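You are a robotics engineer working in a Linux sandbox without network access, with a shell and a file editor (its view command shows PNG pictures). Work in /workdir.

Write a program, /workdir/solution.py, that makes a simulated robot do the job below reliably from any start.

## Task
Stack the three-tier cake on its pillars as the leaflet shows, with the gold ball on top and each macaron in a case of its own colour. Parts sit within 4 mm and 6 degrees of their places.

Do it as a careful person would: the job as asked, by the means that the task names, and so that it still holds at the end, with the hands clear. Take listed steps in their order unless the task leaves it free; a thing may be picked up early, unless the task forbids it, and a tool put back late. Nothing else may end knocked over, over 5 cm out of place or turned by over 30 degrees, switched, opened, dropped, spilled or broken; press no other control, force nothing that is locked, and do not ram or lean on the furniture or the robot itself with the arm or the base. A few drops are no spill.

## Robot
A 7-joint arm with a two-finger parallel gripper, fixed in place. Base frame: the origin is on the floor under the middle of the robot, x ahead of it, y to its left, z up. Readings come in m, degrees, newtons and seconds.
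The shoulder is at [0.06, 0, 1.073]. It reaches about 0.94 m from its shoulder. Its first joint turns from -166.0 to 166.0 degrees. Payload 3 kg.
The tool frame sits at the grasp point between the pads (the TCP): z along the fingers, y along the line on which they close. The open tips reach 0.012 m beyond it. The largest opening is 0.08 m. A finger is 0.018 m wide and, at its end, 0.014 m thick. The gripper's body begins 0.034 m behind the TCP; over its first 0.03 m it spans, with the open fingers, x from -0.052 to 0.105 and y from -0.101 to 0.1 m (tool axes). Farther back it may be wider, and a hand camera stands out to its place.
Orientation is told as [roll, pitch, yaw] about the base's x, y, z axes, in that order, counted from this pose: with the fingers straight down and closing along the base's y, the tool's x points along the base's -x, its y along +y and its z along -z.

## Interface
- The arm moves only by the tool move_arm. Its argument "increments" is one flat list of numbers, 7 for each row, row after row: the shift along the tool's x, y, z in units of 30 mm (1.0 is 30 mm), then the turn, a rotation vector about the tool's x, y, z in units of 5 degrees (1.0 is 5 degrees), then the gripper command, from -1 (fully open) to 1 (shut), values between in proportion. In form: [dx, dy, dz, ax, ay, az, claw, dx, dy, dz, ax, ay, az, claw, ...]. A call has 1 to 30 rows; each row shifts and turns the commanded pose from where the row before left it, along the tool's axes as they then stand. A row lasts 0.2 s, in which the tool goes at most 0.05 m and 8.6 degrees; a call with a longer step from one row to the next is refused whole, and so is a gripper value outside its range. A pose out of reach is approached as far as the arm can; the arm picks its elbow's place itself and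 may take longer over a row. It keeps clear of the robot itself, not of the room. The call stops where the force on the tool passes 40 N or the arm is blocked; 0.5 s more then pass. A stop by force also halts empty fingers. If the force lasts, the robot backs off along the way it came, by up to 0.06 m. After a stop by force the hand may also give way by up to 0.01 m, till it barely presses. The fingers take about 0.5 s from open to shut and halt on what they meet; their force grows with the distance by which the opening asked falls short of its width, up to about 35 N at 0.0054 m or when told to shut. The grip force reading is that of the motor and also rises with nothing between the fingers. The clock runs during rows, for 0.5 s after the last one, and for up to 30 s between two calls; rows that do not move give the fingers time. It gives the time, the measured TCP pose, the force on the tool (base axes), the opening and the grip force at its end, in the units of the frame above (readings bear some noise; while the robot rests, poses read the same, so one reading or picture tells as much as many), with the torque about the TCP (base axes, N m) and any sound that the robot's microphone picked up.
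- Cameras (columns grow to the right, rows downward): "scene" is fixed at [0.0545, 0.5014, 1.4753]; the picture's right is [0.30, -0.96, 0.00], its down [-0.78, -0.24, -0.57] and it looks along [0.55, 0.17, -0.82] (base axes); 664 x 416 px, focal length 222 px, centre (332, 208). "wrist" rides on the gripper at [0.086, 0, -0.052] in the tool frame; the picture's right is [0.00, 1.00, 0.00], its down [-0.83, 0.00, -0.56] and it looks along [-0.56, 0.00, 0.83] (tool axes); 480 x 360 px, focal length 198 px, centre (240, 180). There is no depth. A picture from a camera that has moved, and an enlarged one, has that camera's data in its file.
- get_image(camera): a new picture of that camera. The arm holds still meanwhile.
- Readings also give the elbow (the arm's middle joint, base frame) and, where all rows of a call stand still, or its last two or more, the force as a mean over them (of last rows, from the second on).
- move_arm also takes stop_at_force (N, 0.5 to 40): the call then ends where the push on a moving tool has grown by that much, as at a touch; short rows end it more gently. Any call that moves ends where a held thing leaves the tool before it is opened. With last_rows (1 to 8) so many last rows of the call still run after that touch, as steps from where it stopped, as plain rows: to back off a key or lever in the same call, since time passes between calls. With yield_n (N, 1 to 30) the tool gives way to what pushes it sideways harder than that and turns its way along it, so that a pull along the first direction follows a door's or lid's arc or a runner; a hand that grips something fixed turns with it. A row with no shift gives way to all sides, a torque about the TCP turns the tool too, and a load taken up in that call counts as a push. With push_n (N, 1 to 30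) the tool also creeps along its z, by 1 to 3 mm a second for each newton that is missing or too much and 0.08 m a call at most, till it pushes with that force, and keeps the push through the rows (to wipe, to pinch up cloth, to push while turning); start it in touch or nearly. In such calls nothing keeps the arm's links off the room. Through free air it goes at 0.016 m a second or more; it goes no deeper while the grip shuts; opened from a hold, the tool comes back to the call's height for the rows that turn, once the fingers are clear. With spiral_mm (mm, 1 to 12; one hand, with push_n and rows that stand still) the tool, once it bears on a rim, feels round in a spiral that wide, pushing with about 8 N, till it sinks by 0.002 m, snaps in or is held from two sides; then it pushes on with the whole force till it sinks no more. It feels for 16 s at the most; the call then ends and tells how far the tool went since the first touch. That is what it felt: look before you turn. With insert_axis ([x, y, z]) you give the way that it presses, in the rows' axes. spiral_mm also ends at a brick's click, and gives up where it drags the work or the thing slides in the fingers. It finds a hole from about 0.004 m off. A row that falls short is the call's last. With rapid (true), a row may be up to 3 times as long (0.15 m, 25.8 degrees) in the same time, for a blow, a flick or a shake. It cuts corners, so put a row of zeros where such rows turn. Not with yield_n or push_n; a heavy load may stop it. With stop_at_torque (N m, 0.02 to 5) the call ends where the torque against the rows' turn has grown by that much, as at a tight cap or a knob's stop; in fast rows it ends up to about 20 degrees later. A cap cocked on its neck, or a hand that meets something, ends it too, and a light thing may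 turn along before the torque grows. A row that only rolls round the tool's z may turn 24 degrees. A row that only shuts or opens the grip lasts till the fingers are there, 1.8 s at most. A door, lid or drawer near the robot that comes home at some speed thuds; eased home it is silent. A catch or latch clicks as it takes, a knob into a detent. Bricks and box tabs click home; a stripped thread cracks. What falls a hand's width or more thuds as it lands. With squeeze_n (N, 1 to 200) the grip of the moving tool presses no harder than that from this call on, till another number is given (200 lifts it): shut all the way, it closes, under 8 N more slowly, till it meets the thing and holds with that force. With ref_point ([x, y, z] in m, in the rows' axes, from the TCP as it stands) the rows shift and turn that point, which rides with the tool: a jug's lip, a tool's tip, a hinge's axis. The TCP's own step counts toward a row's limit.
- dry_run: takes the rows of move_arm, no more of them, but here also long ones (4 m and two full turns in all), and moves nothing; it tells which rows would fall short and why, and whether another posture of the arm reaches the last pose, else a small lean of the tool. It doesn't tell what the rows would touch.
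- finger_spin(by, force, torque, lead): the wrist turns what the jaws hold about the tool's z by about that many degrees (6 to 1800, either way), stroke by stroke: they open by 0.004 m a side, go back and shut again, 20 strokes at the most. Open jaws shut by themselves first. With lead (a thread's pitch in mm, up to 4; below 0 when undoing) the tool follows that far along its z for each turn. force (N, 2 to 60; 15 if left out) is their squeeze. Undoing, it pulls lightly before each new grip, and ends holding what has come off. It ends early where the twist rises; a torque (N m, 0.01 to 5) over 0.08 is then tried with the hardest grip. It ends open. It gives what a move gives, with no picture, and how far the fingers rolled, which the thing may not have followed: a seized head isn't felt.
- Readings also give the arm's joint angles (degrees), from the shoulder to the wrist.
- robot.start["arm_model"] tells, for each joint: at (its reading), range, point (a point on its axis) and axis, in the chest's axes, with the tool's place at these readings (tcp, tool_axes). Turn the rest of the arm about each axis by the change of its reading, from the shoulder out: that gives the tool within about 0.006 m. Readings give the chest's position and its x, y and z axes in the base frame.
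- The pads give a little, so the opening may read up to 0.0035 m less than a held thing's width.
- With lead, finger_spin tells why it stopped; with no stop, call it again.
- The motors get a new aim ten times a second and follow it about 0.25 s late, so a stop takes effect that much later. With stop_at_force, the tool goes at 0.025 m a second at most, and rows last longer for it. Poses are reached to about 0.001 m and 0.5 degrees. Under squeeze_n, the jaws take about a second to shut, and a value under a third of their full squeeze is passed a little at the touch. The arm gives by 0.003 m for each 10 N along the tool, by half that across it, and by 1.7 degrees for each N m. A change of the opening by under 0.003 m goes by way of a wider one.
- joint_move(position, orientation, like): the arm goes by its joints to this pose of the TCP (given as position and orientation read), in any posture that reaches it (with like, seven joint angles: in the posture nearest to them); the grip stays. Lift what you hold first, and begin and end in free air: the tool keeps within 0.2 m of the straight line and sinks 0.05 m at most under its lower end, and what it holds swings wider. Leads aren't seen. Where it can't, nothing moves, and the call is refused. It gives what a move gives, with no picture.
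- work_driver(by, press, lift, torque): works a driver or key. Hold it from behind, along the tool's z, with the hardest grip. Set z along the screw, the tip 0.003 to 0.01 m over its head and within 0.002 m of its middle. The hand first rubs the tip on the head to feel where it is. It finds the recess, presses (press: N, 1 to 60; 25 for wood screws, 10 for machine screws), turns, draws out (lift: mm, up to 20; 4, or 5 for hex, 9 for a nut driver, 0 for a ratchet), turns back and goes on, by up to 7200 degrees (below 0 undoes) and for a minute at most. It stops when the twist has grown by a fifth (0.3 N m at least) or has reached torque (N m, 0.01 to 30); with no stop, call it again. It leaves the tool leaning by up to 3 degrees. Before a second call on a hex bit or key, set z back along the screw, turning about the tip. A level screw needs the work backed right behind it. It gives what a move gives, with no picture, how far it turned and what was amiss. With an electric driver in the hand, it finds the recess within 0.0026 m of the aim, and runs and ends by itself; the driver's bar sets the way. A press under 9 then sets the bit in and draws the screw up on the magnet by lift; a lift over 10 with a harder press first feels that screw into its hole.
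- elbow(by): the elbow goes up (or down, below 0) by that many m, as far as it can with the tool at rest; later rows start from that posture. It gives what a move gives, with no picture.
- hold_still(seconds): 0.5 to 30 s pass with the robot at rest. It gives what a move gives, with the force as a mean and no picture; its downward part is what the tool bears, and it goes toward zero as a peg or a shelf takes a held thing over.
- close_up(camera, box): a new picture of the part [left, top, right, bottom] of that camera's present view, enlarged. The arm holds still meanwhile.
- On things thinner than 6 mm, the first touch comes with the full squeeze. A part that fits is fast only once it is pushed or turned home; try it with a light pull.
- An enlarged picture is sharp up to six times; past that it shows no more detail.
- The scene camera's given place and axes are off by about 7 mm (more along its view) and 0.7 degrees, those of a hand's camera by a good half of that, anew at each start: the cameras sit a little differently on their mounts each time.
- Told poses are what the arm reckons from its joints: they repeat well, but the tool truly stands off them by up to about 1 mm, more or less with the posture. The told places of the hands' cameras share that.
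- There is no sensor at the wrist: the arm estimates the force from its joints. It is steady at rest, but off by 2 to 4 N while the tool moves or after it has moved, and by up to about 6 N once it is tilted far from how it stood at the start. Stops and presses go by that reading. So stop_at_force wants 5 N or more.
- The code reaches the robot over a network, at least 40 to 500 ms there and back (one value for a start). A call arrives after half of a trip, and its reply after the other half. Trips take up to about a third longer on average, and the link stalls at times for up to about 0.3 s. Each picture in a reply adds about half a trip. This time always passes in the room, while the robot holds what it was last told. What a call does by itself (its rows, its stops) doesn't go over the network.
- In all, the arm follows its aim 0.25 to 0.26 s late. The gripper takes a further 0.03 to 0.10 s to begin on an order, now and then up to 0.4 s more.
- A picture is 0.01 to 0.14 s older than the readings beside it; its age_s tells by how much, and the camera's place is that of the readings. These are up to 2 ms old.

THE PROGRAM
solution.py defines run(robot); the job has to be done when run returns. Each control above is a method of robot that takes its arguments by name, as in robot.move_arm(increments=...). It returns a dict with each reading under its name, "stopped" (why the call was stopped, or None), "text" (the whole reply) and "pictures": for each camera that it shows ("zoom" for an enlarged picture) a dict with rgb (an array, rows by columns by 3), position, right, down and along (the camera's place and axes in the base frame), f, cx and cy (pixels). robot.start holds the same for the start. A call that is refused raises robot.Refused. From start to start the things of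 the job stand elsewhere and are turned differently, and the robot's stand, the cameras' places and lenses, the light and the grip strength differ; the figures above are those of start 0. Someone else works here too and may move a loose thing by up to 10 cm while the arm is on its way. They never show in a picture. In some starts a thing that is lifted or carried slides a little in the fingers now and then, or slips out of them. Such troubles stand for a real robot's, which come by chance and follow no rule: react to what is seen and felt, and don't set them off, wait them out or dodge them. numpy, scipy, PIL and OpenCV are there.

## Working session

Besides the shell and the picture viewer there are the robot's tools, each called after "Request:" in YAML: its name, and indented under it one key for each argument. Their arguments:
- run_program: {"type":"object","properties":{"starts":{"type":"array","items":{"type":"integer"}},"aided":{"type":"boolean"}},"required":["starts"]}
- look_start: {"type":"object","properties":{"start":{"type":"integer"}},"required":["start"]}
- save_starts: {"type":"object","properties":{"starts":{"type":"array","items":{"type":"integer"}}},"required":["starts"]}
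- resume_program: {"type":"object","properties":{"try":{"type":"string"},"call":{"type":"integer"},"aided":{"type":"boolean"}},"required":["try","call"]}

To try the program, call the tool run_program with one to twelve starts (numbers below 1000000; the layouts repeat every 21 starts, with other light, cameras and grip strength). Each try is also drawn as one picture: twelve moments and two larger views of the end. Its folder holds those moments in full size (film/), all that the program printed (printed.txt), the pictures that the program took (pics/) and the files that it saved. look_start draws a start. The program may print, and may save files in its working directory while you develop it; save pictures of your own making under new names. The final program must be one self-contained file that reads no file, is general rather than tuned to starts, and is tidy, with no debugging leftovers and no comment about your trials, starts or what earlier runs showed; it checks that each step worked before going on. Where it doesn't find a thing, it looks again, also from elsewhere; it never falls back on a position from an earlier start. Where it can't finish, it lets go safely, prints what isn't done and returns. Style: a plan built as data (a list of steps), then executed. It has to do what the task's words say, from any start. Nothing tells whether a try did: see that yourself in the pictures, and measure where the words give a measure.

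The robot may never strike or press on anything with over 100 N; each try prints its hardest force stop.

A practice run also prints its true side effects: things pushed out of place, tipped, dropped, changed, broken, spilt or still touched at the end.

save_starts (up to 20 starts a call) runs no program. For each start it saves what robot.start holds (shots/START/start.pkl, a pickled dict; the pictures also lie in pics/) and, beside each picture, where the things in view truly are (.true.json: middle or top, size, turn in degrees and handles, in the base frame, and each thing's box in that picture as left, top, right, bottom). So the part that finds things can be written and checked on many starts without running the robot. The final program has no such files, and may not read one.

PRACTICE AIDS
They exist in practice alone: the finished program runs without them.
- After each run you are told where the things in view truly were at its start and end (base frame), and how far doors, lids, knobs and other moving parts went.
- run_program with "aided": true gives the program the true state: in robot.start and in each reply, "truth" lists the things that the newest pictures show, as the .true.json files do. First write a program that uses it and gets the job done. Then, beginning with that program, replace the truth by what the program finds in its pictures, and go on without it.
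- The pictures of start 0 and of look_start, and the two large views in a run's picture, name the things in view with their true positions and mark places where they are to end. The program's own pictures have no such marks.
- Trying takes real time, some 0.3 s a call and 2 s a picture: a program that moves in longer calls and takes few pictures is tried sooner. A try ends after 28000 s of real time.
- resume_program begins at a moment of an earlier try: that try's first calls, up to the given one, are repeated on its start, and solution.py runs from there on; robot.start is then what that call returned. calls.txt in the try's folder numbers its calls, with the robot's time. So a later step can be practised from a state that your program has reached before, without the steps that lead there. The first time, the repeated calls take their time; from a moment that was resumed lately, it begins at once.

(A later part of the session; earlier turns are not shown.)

```bash
cd /workdir; wc src/*.py dev/*; cat src/10_head.py src/15_solids.py src/20_vision.py
```

```text
   176    563   4745 src/10_head.py
    77    404   3563 src/15_solids.py
   298   1709  14955 src/20_vision.py
   372   2458  18853 src/25_models.py
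   185   1091   9516 src/30_motion.py
   270   1901  15234 src/40_find.py
   159   1111   9640 src/50_scene.py
   171   1188  10545 src/60_hand.py
   517   2910  28193 src/70_job.py
    35     95   1704 dev/ba.py
    12     33    640 dev/balldata.py
    60    189   3344 dev/base.py
     3     21    145 dev/build.sh
     5     24   2300 dev/cals.pkl
    28     79   2010 dev/collect.py
    41    131   2861 dev/dims.py
    28     79   1966 dev/dims2.py
    12    204  10417 dev/droppose.pkl
    16     84   1033 dev/drops.py
    10     43    529 dev/ed.py
    14     50    759 dev/mont.py
    60    223   3685 dev/off.py
    19     62   1054 dev/sidedata.py
    15     61    885 dev/stats.py
    15     86   1076 dev/t_brink.py
    29    104   1890 dev/t_cal.py
    18     83   1065 dev/t_grips.py
    20    100   1445 dev/t_held.py
    36    178   2449 dev/t_plan.py
    16     85   1052 dev/t_stray.py
    31    143   1740 dev/t_tint.py
   107    479   7410 dev/trailer.py
    17     58    965 dev/util.py
    13     50    760 dev/v_stray.py
    15     38    949 dev/x_cam.py
    53    177   3280 dev/x_drop.py
    20     60   1237 dev/x_elbow.py
    16     44    906 dev/x_stand.py
    12     25    451 dev/x_tiers.py
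  3001  16423 175251 total
"""Stacks the three-tier cake in the leaflet's order.

The hand camera is calibrated on the bottom tier's sockets, every part is measured just before it is
gripped and again in the hand, and every placing is felt home and then checked in a picture.
Lengths are in metres, angles in degrees, and a part's origin is the middle of its underside.
"""
import itertools
from contextlib import suppress
from dataclasses import dataclass, replace
from functools import cached_property

import cv2
import numpy as np
from scipy.ndimage import gaussian_filter1d
from scipy.optimize import least_squares
from scipy.spatial.transform import Rotation

X, Y, Z = np.eye(3)

USUAL_COUNTER_HEIGHT = 0.74
SHOULDER = np.array([0.06, 0.0, 1.073])
FINGER_TIP, FULL_OPENING, CEILING = 0.012, 0.08, 1.13


class Trouble(Exception):
    """An attempt at a step has failed."""


class NoWay(Trouble):
    """The arm can't get to a pose."""


class Lost(Trouble):
    """A part isn't in sight anywhere on the counter."""


class Slipped(Trouble):
    """The held part has left the fingers."""


# ---------------------------------------------------------------------------------------- geometry

def unit(v):
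    return v / np.maximum(np.linalg.norm(v, axis=-1, keepdims=True), 1e-12)


def flat(v):
    return np.asarray(v) * [1.0, 1.0, 0.0]


def heading(angle):
    a = np.radians(angle)
    return np.stack([np.cos(a), np.sin(a), np.zeros_like(a)], axis=-1)


def bearing(v):
    return np.degrees(np.arctan2(v[..., 1], v[..., 0]))


def wrap(angle, period=360.0):
    return (angle + period / 2) % period - period / 2


def turn(axis, angle=1.0):
    return Rotation.from_rotvec(np.radians(angle) * np.asarray(axis, float)).as_matrix()


def turn_vector(R):
    return np.degrees(Rotation.from_matrix(R).as_rotvec())


def angle_between(a, b):
    return float(np.degrees(np.arccos(np.clip(unit(a) @ unit(b), -1.0, 1.0))))


def swing(a, b):
    """The smallest rotation that takes direction a to direction b."""
    return turn(unit(np.cross(a, b)), angle_between(a, b))


def pointing(axis):
    """Axes with z along a direction and y level."""
    return turn(Z, bearing(axis)) @ turn(Y, angle_between(axis, Z))


FINGERS_DOWN = np.diag([-1.0, 1.0, -1.0])


def hand_axes(yaw, pitch=0.0):
    """Fingers down and turned by yaw; a positive pitch raises the camera's side."""
    return turn(Z, yaw) @ FINGERS_DOWN @ turn(Y, pitch)


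class Pose:
    def __init__(self, p=(0.0, 0.0, 0.0), R=np.eye(3)):
        self.p, self.R = np.array(p, float), np.array(R, float)

    def __matmul__(self, other):
        return Pose(self.p + self.R @ other.p, self.R @ other.R)

    def __call__(self, points):
        return np.asarray(points) @ self.R.T + self.p

    @property
    def inverse(self):
        return Pose(-self.R.T @ self.p, self.R.T)

    @property
    def axis(self):
        return self.R[:, 2]

    @property
    def yaw(self):
        return float(bearing(swing(self.axis, Z) @ self.R[:, 0]))

    @property
    def lean(self):
        return angle_between(self.axis, Z)

    @property
    def unspun(self):
        """The same axis, with y level."""
        return Pose(self.p, pointing(self.axis))

    def shifted(self, shift):
        return Pose(self.p + shift, self.R)

    def turned(self, R, pivot):
        return Pose(pivot + R @ (self.p - pivot), R @ self.R)

    def toward(self, other, share):
        return Pose(self.p + share * (other.p - self.p), self.R @ turn(turn_vector(self.R.T @ other.R), share))

    def gap(self, other):
        """Distance and angle to another pose."""
        return float(np.linalg.norm(other.p - self.p)), float(np.linalg.norm(turn_vector(self.R.T @ other.R)))


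def upright(p, yaw=0.0):
    return Pose(p, turn(Z, yaw))


def spin(yaw):
    return upright(np.zeros(3), yaw)


def circle(radius, z=0.0, count=48):
    return radius * heading(np.arange(count) * 360.0 / count) + z * Z


def span(reach, step):
    return np.arange(-np.floor(reach / step), np.floor(reach / step) + 1) * step


def directions(count):
    """Directions spread evenly over the sphere, from straight up to straight down."""
    z = np.linspace(1, -1, count)[:, None]
    return np.sqrt(1 - z ** 2) * heading(137.508 * np.arange(count)) + z * Z


def apart(a, b):
    return float(np.linalg.norm(flat(a - b)))


def cheapest(costs, count):
    """The numbers of the lowest costs that are finite."""
    return [k for k in np.argsort(costs)[:count] if np.isfinite(costs[k])]


CAMERA = Pose([0.086, 0.0, -0.052], np.array([[0, 1, 0], [-0.8274, 0, -0.5616], [-0.5616, 0, 0.8274]]).T)


def camera_at(position, axes):
    """The tool pose that puts the hand camera at a position."""
    return Pose(position - axes @ CAMERA.p, axes)


# ------------------------------------------------------------------------------------------ solids

def signed_distance(beyond):
    return np.sqrt(np.square(np.maximum(beyond, 0)).sum(axis=0)) + np.minimum(np.max(beyond, axis=0), 0)


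class Drum:
    """A cylinder round a pose's upright, with rounded edges."""

    def __init__(self, pose, radius, bottom, top, rounding=0.0):
        self.centre, self.axis, self.rounding = pose((bottom + top) / 2 * Z), pose.axis, rounding
        self.radius, self.half = radius - rounding, (top - bottom) / 2 - rounding
        self.size = np.hypot(radius, (top - bottom) / 2)

    def distance(self, points):
        d = points - self.centre
        along = d @ self.axis
        out = np.sqrt(np.maximum(np.einsum("...k,...k", d, d) - along ** 2, 0))
        return signed_distance(np.array([out - self.radius, np.abs(along) - self.half])) - self.rounding


class Block:
    def __init__(self, pose, low, high):
        self.centre, self.axes = pose(np.add(low, high) / 2), pose.R
        self.half = np.subtract(high, low) / 2
        self.size, self.corners = np.linalg.norm(self.half), pose(list(itertools.product(*zip(low, high))))

    def distance(self, points):
        return signed_distance(np.moveaxis(np.abs((points - self.centre) @ self.axes) - self.half, -1, 0))


def clearance(points, solids, enough=0.06):
    """The least distance from the solids of each set of points (the last two axes), up to enough."""
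    sets = points.reshape(-1, *points.shape[-2:])
    least = np.full(len(sets), enough)
    low, high = sets.min(axis=1), sets.max(axis=1)
    for solid in solids:
        near = np.linalg.norm(solid.centre - np.clip(solid.centre, low, high), axis=1) < solid.size + enough
        if near.any():
            least[near] = np.minimum(least[near], solid.distance(sets[near]).min(axis=1))
    return least.reshape(points.shape[:-2])


def hidden(points, eye, solids, margin=-0.0007):
    """Whether the line of sight to each point comes nearer than the margin to a solid."""
    shares = np.linspace(0.0, 0.95, 40) ** 1.6
    return clearance(points[:, None] + shares[:, None] * (eye - points)[:, None], solids, 0.01) < margin


def box_skin(xs, ys, zs, spacing):
    axes = [np.linspace(lo, hi, max(2, int(np.ceil((hi - lo) / spacing)) + 1)) for lo, hi in (xs, ys, zs)]
    grid = np.array(list(itertools.product(*axes)))
    return grid[((grid == grid.min(axis=0)) | (grid == grid.max(axis=0))).any(axis=1)]


HAND_SKIN = np.vstack([
    box_skin((-0.019, 0.019), (-0.1, 0.1), (-0.046, -0.034), 0.0125),
    box_skin((-0.031, 0.031), (-0.103, 0.103), (-0.12, -0.075), 0.035),
    box_skin((-0.024, 0.024), (-0.102, 0.102), (-0.075, -0.06), 0.03),
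    box_skin((-0.053, -0.028), (-0.016, 0.016), (-0.085, -0.044), 0.016),
    box_skin((0.072, 0.11), (-0.016, 0.016), (-0.083, -0.046), 0.019),
    box_skin((0.03, 0.072), (-0.006, 0.006), (-0.095, -0.07), 0.02),
    box_skin((-0.045, 0.045), (-0.1, 0.1), (-0.17, -0.12), 0.05),
])
FINGER_PROFILE = [(0.012, 0.0, 0.014), (0.003, 0.0, 0.014), (-0.006, 0.0, 0.014),
                  (-0.015, 0.011, 0.021), (-0.024, 0.01, 0.026), (-0.034, 0.01, 0.026)]


def finger_skin(opening):
    return np.array([(x, side * (opening / 2 + y), z) for z, inner, outer in FINGER_PROFILE
                     for y in (inner, outer) for x in (-0.009, 0.0, 0.009) for side in (-1, 1)])


def finger_solids(pose, opening):
    return [Block(pose @ spin(side), (-0.009, opening / 2, -0.034), (0.009, opening / 2 + 0.02, FINGER_TIP))
            for side in (0, 180)]

# ------------------------------------------------------------------------------------------ vision

TINTS = {"pink": (-19.0, 0.12, 19.0), "teal": (182.0, 0.22, 22.0), "yellow": (48.0, 0.24, 13.0),
         "gold": (44.0, 0.24, 24.0), "blue": (232.0, 0.3, 30.0), "wood": (32.0, 0.11, 14.0)}
UNSEEN = 0.2


def slid_image(image, offset, border=cv2.BORDER_CONSTANT):
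    """Gives each pixel the value found at an offset from it."""
    shift = np.float32([[1, 0, -offset[0]], [0, 1, -offset[1]]])
    return cv2.warpAffine(np.float32(image), shift, image.shape[1::-1], borderMode=border)


class Lens:
    """What is known of a camera beyond its told data: how it sits, and the counter's colour in it."""

    def __init__(self, white):
        self.mount, self.white = Pose(), np.array(white, np.float32)


class View:
    def __init__(self, picture, lens, opening=None):
        left, _, right = np.linalg.svd(np.column_stack([picture[k] for k in ("right", "down", "along")]))
        self.told, self.lens, self.opening = Pose(picture["position"], left @ right), lens, opening
        self.f, self.centre = picture["f"], np.array([picture["cx"], picture["cy"]]) - 0.5
        self.rgb = np.asarray(picture["rgb"], np.float32)
        self.size = np.array(self.rgb.shape[1::-1])
        self.channels = {}

    @property
    def pose(self):
        return self.told @ self.lens.mount

    @property
    def tool(self):
        return self.told @ CAMERA.inverse

    def project(self, points):
        local = self.pose.inverse(points)
        return self.centre + self.f * local[..., :2] / np.maximum(local[..., 2:], 1e-3)

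    def ray(self, pixels):
        xy = (np.asarray(pixels) - self.centre) / self.f
        return unit(np.concatenate([xy, np.ones_like(xy[..., :1])], axis=-1) @ self.pose.R.T)

    def pixel_size(self, point):
        return max(float(self.pose.inverse(point)[2]), 0.01) / self.f

    def channel(self, name):
        if name not in self.channels:
            self.channels[name] = self.work_out(name).astype(np.float32)
        return self.channels[name]

    def work_out(self, name):
        if name == "free":
            return self.clear_of_hand()
        colour = self.rgb / self.lens.white
        r, g, b = np.moveaxis(colour / (colour.sum(axis=2, keepdims=True) + 0.15), 2, 0)
        if name == "light":
            return np.log(colour.mean(axis=2) + 0.12)
        if name == "faint":
            return 4 * self.channel("light")
        if name == "warm":
            return (colour[..., 0] - colour[..., 2]) / 2
        if name == "colour":
            return np.dstack([self.channel("light"), 3 * (r - g), 3 * (g - b)])
        u, v = r - (g + b) / 2, 0.866 * (g - b)
        if name == "white":
            return np.clip(4 * self.channel("light") + 0.4, 0, 1) * np.exp(-(np.hypot(u, v) / 0.08) ** 4)
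        hue, fullness, spread = TINTS[name]
        off = wrap(np.degrees(np.arctan2(v, u)) - hue) / spread
        share = np.hypot(u, v) / fullness
        return np.minimum(share, 1.0) * np.exp(-off ** 4 - (share / 2.8) ** 8)

    def standing_out(self, width, slim):
        """How much bars or patches of a width in pixels differ from what lies on both sides of them."""
        colour, contrasts = cv2.GaussianBlur(self.channel("colour"), (0, 0), width / 7), []
        for way in circle(0.8 * width, 0.0, 16)[:8]:
            a, b = (colour - slid_image(colour, side * way, cv2.BORDER_REPLICATE) for side in (-1, 1))
            contrasts.append(np.sqrt(np.maximum(np.sum(a * b, axis=2), 0)))
        return np.tanh(np.sort(contrasts, axis=0)[-1 if slim else 2] / 0.25)

    def clear_of_hand(self):
        mask = np.ones(self.rgb.shape[:2], np.uint8)
        if self.opening is not None:
            pieces = [[(x, side * (self.opening / 2 + y), z) for x in (-0.011, 0.011) for z, inner, outer in pair
                       for y in (inner + 0.0005, outer + 0.0015)]
                      for pair in zip(FINGER_PROFILE, FINGER_PROFILE[1:]) for side in (-1, 1)]
            pieces.append(list(itertools.product((-0.02, 0.021), (-0.1, 0.1), (-0.033, -0.06))))
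            for piece in pieces:
                cv2.fillConvexPoly(mask, cv2.convexHull(np.int32(self.project(self.tool(piece)))), 0)
        return mask

    def sample(self, name, pixels, border=cv2.BORDER_REPLICATE):
        grid = np.float32(pixels).reshape(len(pixels), -1, 2)
        values = cv2.remap(self.channel(name), grid, None, cv2.INTER_LINEAR, borderMode=border)
        return values.reshape(pixels.shape[:-1] + values.shape[2:])

    def shows(self, pixels):
        return self.sample("free", pixels, cv2.BORDER_CONSTANT) > 0.99


class Map:
    """A level grid on which pictures are laid out as seen from straight above."""

    def __init__(self, centre, half, step):
        self.step = step
        ticks = np.arange(-half, half + step / 2, step)
        self.points = np.dstack([*np.meshgrid(ticks, ticks), np.zeros((len(ticks),) * 2)]) + centre

    def draw(self, view, channel):
        """A channel of a view, and where the view shows the grid at all."""
        pixels = view.project(self.points)
        return view.sample(channel, pixels), view.shows(pixels).astype(np.float32)

    def ring(self, inner, outer):
        """A kernel that averages over a ring."""
        reach = int(outer / self.step) + 2
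        r = np.hypot(*np.mgrid[-reach:reach + 1, -reach:reach + 1]) * self.step
        kernel = np.clip(np.minimum(r - inner if inner else 1.0, outer - r) / self.step + 0.5, 0, 1)
        return np.float32(kernel / kernel.sum())

    def mean(self, image, inner, outer):
        return cv2.filter2D(np.float32(image), -1, self.ring(inner, outer), borderType=cv2.BORDER_CONSTANT)

    def bar(self, image, yaw, length, width):
        """Averages over a rectangle."""
        ticks = span(np.hypot(length, width) / 2 + self.step, self.step)
        along, across, _ = np.moveaxis(np.abs(np.dstack(np.meshgrid(ticks, ticks, [0.0])) @ turn(Z, yaw)), 2, 0)
        kernel = np.clip(np.minimum(length / 2 - along, width / 2 - across) / self.step + 0.5, 0, 1)
        return cv2.filter2D(np.float32(image), -1, np.float32(kernel / kernel.sum()), borderType=cv2.BORDER_CONSTANT)

    def peaks(self, scores, least, spacing, most):
        """The best places in a stack of scores, each with the number of its layer."""
        score, found = np.max(scores, axis=0), []
        while len(found) < most and score.max() > least:
            row, column = np.unravel_index(score.argmax(), score.shape)
            found.append((self.points[row, column], int(np.argmax([layer[row, column] for layer in scores]))))
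            cv2.circle(score, (int(column), int(row)), int(spacing / self.step), -1.0, -1)
        return found


@dataclass
class Edge:
    """Points of a model's edge in one view; the channel falls along the normals, or is colour and just changes."""
    view: View
    points: np.ndarray
    normals: np.ndarray
    channel: str

    def where(self, keep):
        return Edge(self.view, self.points[keep], self.normals[keep], self.channel)


def revolved(profile, count=60):
    return np.vstack([circle(radius, z, count) for radius, z in profile])


def outline_edge(view, pose, body, channel, count=90):
    """The outline of a convex body."""
    pixels = view.project(pose(body))
    order = cv2.convexHull(np.float32(pixels), returnPoints=False)[:, 0]
    order = np.append(order, order[0])
    sides = np.diff(pixels[order], axis=0)
    marks = np.concatenate([[0.0], np.cumsum(np.linalg.norm(sides, axis=1))])
    places = (np.arange(count) + 0.5) / count * marks[-1]
    points = np.column_stack([np.interp(places, marks, body[order, k]) for k in range(3)])
    return Edge(view, points, unit(sides[np.searchsorted(marks, places) - 1][:, ::-1] * [1, -1]), channel)


def circle_edge(view, pose, centre, radius, channel, falls=1, count=48):
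    """A circle round a model's upright; the channel falls outward (1) or inward (-1)."""
    out = circle(1.0, 0.0, count)
    points = centre + radius * out
    pixels = view.project(pose(points))
    normals = unit((view.project(pose(points + 1e-4 * np.cross(Z, out))) - pixels)[:, ::-1] * [1, -1])
    sign = np.sign(np.sum(normals * (view.project(pose(points + 1e-4 * out)) - pixels), axis=1))
    return Edge(view, points, falls * sign[:, None] * normals, channel)


def step_across(edge, pixels, gap):
    """How strongly the picture changes across an edge, for any number of placings of it."""
    before, after = (edge.view.sample(edge.channel, pixels + side * gap * edge.normals) for side in (-1, 1))
    return np.linalg.norm(before - after, axis=-1) if edge.channel == "colour" else before - after


def trace(edge, pose, reach):
    """Looks across an edge for where the picture has it: the pixels found and their weights."""
    view, size = edge.view, edge.view.pixel_size(pose(edge.points).mean(axis=0))
    pixels = view.project(pose(edge.points))
    span = max(reach / size, 2.5)
    ticks = np.arange(-int(2 * span) - 6, int(2 * span) + 7) / 2
    lines = pixels[:, None] + ticks[:, None] * edge.normals[:, None]
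    along = (edge.normals[:, ::-1] * [1, -1])[:, None]
    profile = sum(view.sample(edge.channel, lines + k * along) for k in (-2, -1, 0, 1, 2)) / 5
    slope = -2 * gaussian_filter1d(profile, 2.4, axis=1, order=1, mode="nearest")
    slope = np.linalg.norm(slope, axis=2) if edge.channel == "colour" else slope
    peaked = (slope >= np.roll(slope, 1, axis=1)) & (slope >= np.roll(slope, -1, axis=1)) & (np.abs(ticks) <= span)
    worth = np.sqrt(np.maximum(slope, 0)) * np.exp(-0.5 * (ticks / span) ** 2) * peaked
    best, rows = np.clip(worth.argmax(axis=1), 1, len(ticks) - 2), np.arange(len(pixels))
    a, b, c = (slope[rows, best + k] for k in (-1, 0, 1))
    offsets = ticks[best] + np.clip(0.25 * (a - c) / np.minimum(a - 2 * b + c, -1e-9), -0.25, 0.25)
    found = pixels + offsets[:, None] * edge.normals
    weights = np.clip((b - 0.004) / 0.03, 0, 1) * (worth.max(axis=1) > 0) * view.shows(found)
    return found, weights, size


def misses(pose, traces):
    """Weighted distances, in millimetres, between a model's edges and those traced."""
    return np.concatenate([1e3 * size * np.sqrt(weights)
                           * np.sum((edge.view.project(pose(edge.points)) - found) * edge.normals, axis=1)
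                           for edge, (found, weights, size) in traces])


class Gauge:
    """Measures a shape's pose in some views, leaving out what the given solids or the shape itself hide.

    Changes of pose are shifts (mm) and turns (degrees) along a frame's axes, about a pivot on the shape.
    """

    def __init__(self, shape, views, solids=(), frame=np.eye(3), pivot=None):
        self.shape, self.views, self.solids, self.frame = shape, views, list(solids), frame
        self.pivot = shape.middle if pivot is None else pivot

    def changed(self, pose, change):
        return pose.turned(turn(self.frame @ change[3:]), pose(self.pivot)).shifted(self.frame @ change[:3] / 1e3)

    def edges(self, pose):
        solids, edges = self.solids + self.shape.solids(pose), []
        for edge in (edge for view in self.views for edge in self.shape.edges(view, pose) if len(edge.points)):
            points = pose(edge.points)
            edges.append(edge.where(edge.view.shows(edge.view.project(points)) & ~hidden(points, edge.view.pose.p, solids)))
        return [edge for edge in edges if len(edge.points)]

    def contrast(self, pose, gap=0.0015):
        return sum(np.tanh(step_across(edge, edge.view.project(pose(edge.points)),
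                                       max(gap / edge.view.pixel_size(pose.p), 1.0)) / 0.35).sum() for edge in self.edges(pose))

    def tint(self, pose):
        """How much of what shows of the shape has its colour, in the view in which that is least."""
        points, shares = pose(self.shape.flesh), []
        for view in self.views:
            pixels = view.project(points)
            seen = view.shows(pixels) & ~hidden(points, view.pose.p, self.solids, 0.002)
            shares += [np.mean(view.sample(self.shape.colour, pixels)[seen] > 0.3)] if seen.mean() > 0.15 else []
        return min(shares, default=0.0)

    def placings(self, pose, points, changes):
        """Where points of the shape come to lie after each of many changes."""
        turns = Rotation.from_rotvec(np.radians(changes[:, 3:] @ self.frame.T)).as_matrix()
        pivot = pose(self.pivot)
        return (pose(points) - pivot) @ turns.transpose(0, 2, 1) + (pivot + changes[:, :3] @ self.frame.T / 1e3)[:, None]

    def best(self, guess, changes, gap):
        """The change at which the edges meet the most contrast."""
        score = np.zeros(len(changes))
        for edge in self.edges(guess):
            edge = edge.where(slice(None, None, 2))
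            pixels = edge.view.project(self.placings(guess, edge.points, changes))
            steps = step_across(edge, pixels, max(gap / edge.view.pixel_size(guess(self.shape.middle)), 1.0))
            score += np.sum(np.tanh(steps / 0.35) * edge.view.shows(pixels), axis=1)
        return changes[score.argmax()]

    def search(self, guess, ranges, gap):
        return self.best(guess, np.array(list(itertools.product(*ranges)), float), gap)

    def hunt(self, guess, spread, gaps=(0.003, 0.002, 0.0012), trials=2000):
        """The pose near a guess that ever finer random trials lead to."""
        for k, gap in enumerate(gaps):
            changes = np.vstack([np.zeros(6), np.random.default_rng(k).normal(size=(trials, 6)) * spread / 2 ** k])
            guess = self.changed(guess, self.best(guess, changes, gap))
        return guess

    def fit(self, guess, spread, reaches=(0.003, 0.0015, 0.0008), start=np.zeros(6)):
        """The pose that fits best and the share of its edges found; spread is the doubt in the guess."""
        spread, change = np.array(spread, float), np.array(start, float)
        free = spread > 0

        def pose_of(values):
            change[free] = values
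            return self.changed(guess, change)

        pose = pose_of(change[free])
        for reach in reaches:
            traces = [(edge, trace(edge, pose, reach)) for edge in self.edges(pose)]
            if sum(len(edge.points) for edge, _ in traces) < 20:
                return pose, 0.0
            near = 1e3 * max(0.25 * reach, 0.5 * min(size for _, (_, _, size) in traces))

            def residuals(values):
                d = misses(pose_of(values), traces) / near
                return np.concatenate([0.6 * np.sign(d) * np.sqrt(np.log1p(d * d)), values / spread[free]])

            pose = pose_of(least_squares(residuals, change[free], max_nfev=12).x)
        met = [(weights > 0.15) & (np.abs(misses(pose, [(edge, (found, 1.0, size))])) < max(1e3 * size, 0.7))
               for edge, (found, weights, size) in traces]
        return pose, float(np.concatenate(met).mean())
```

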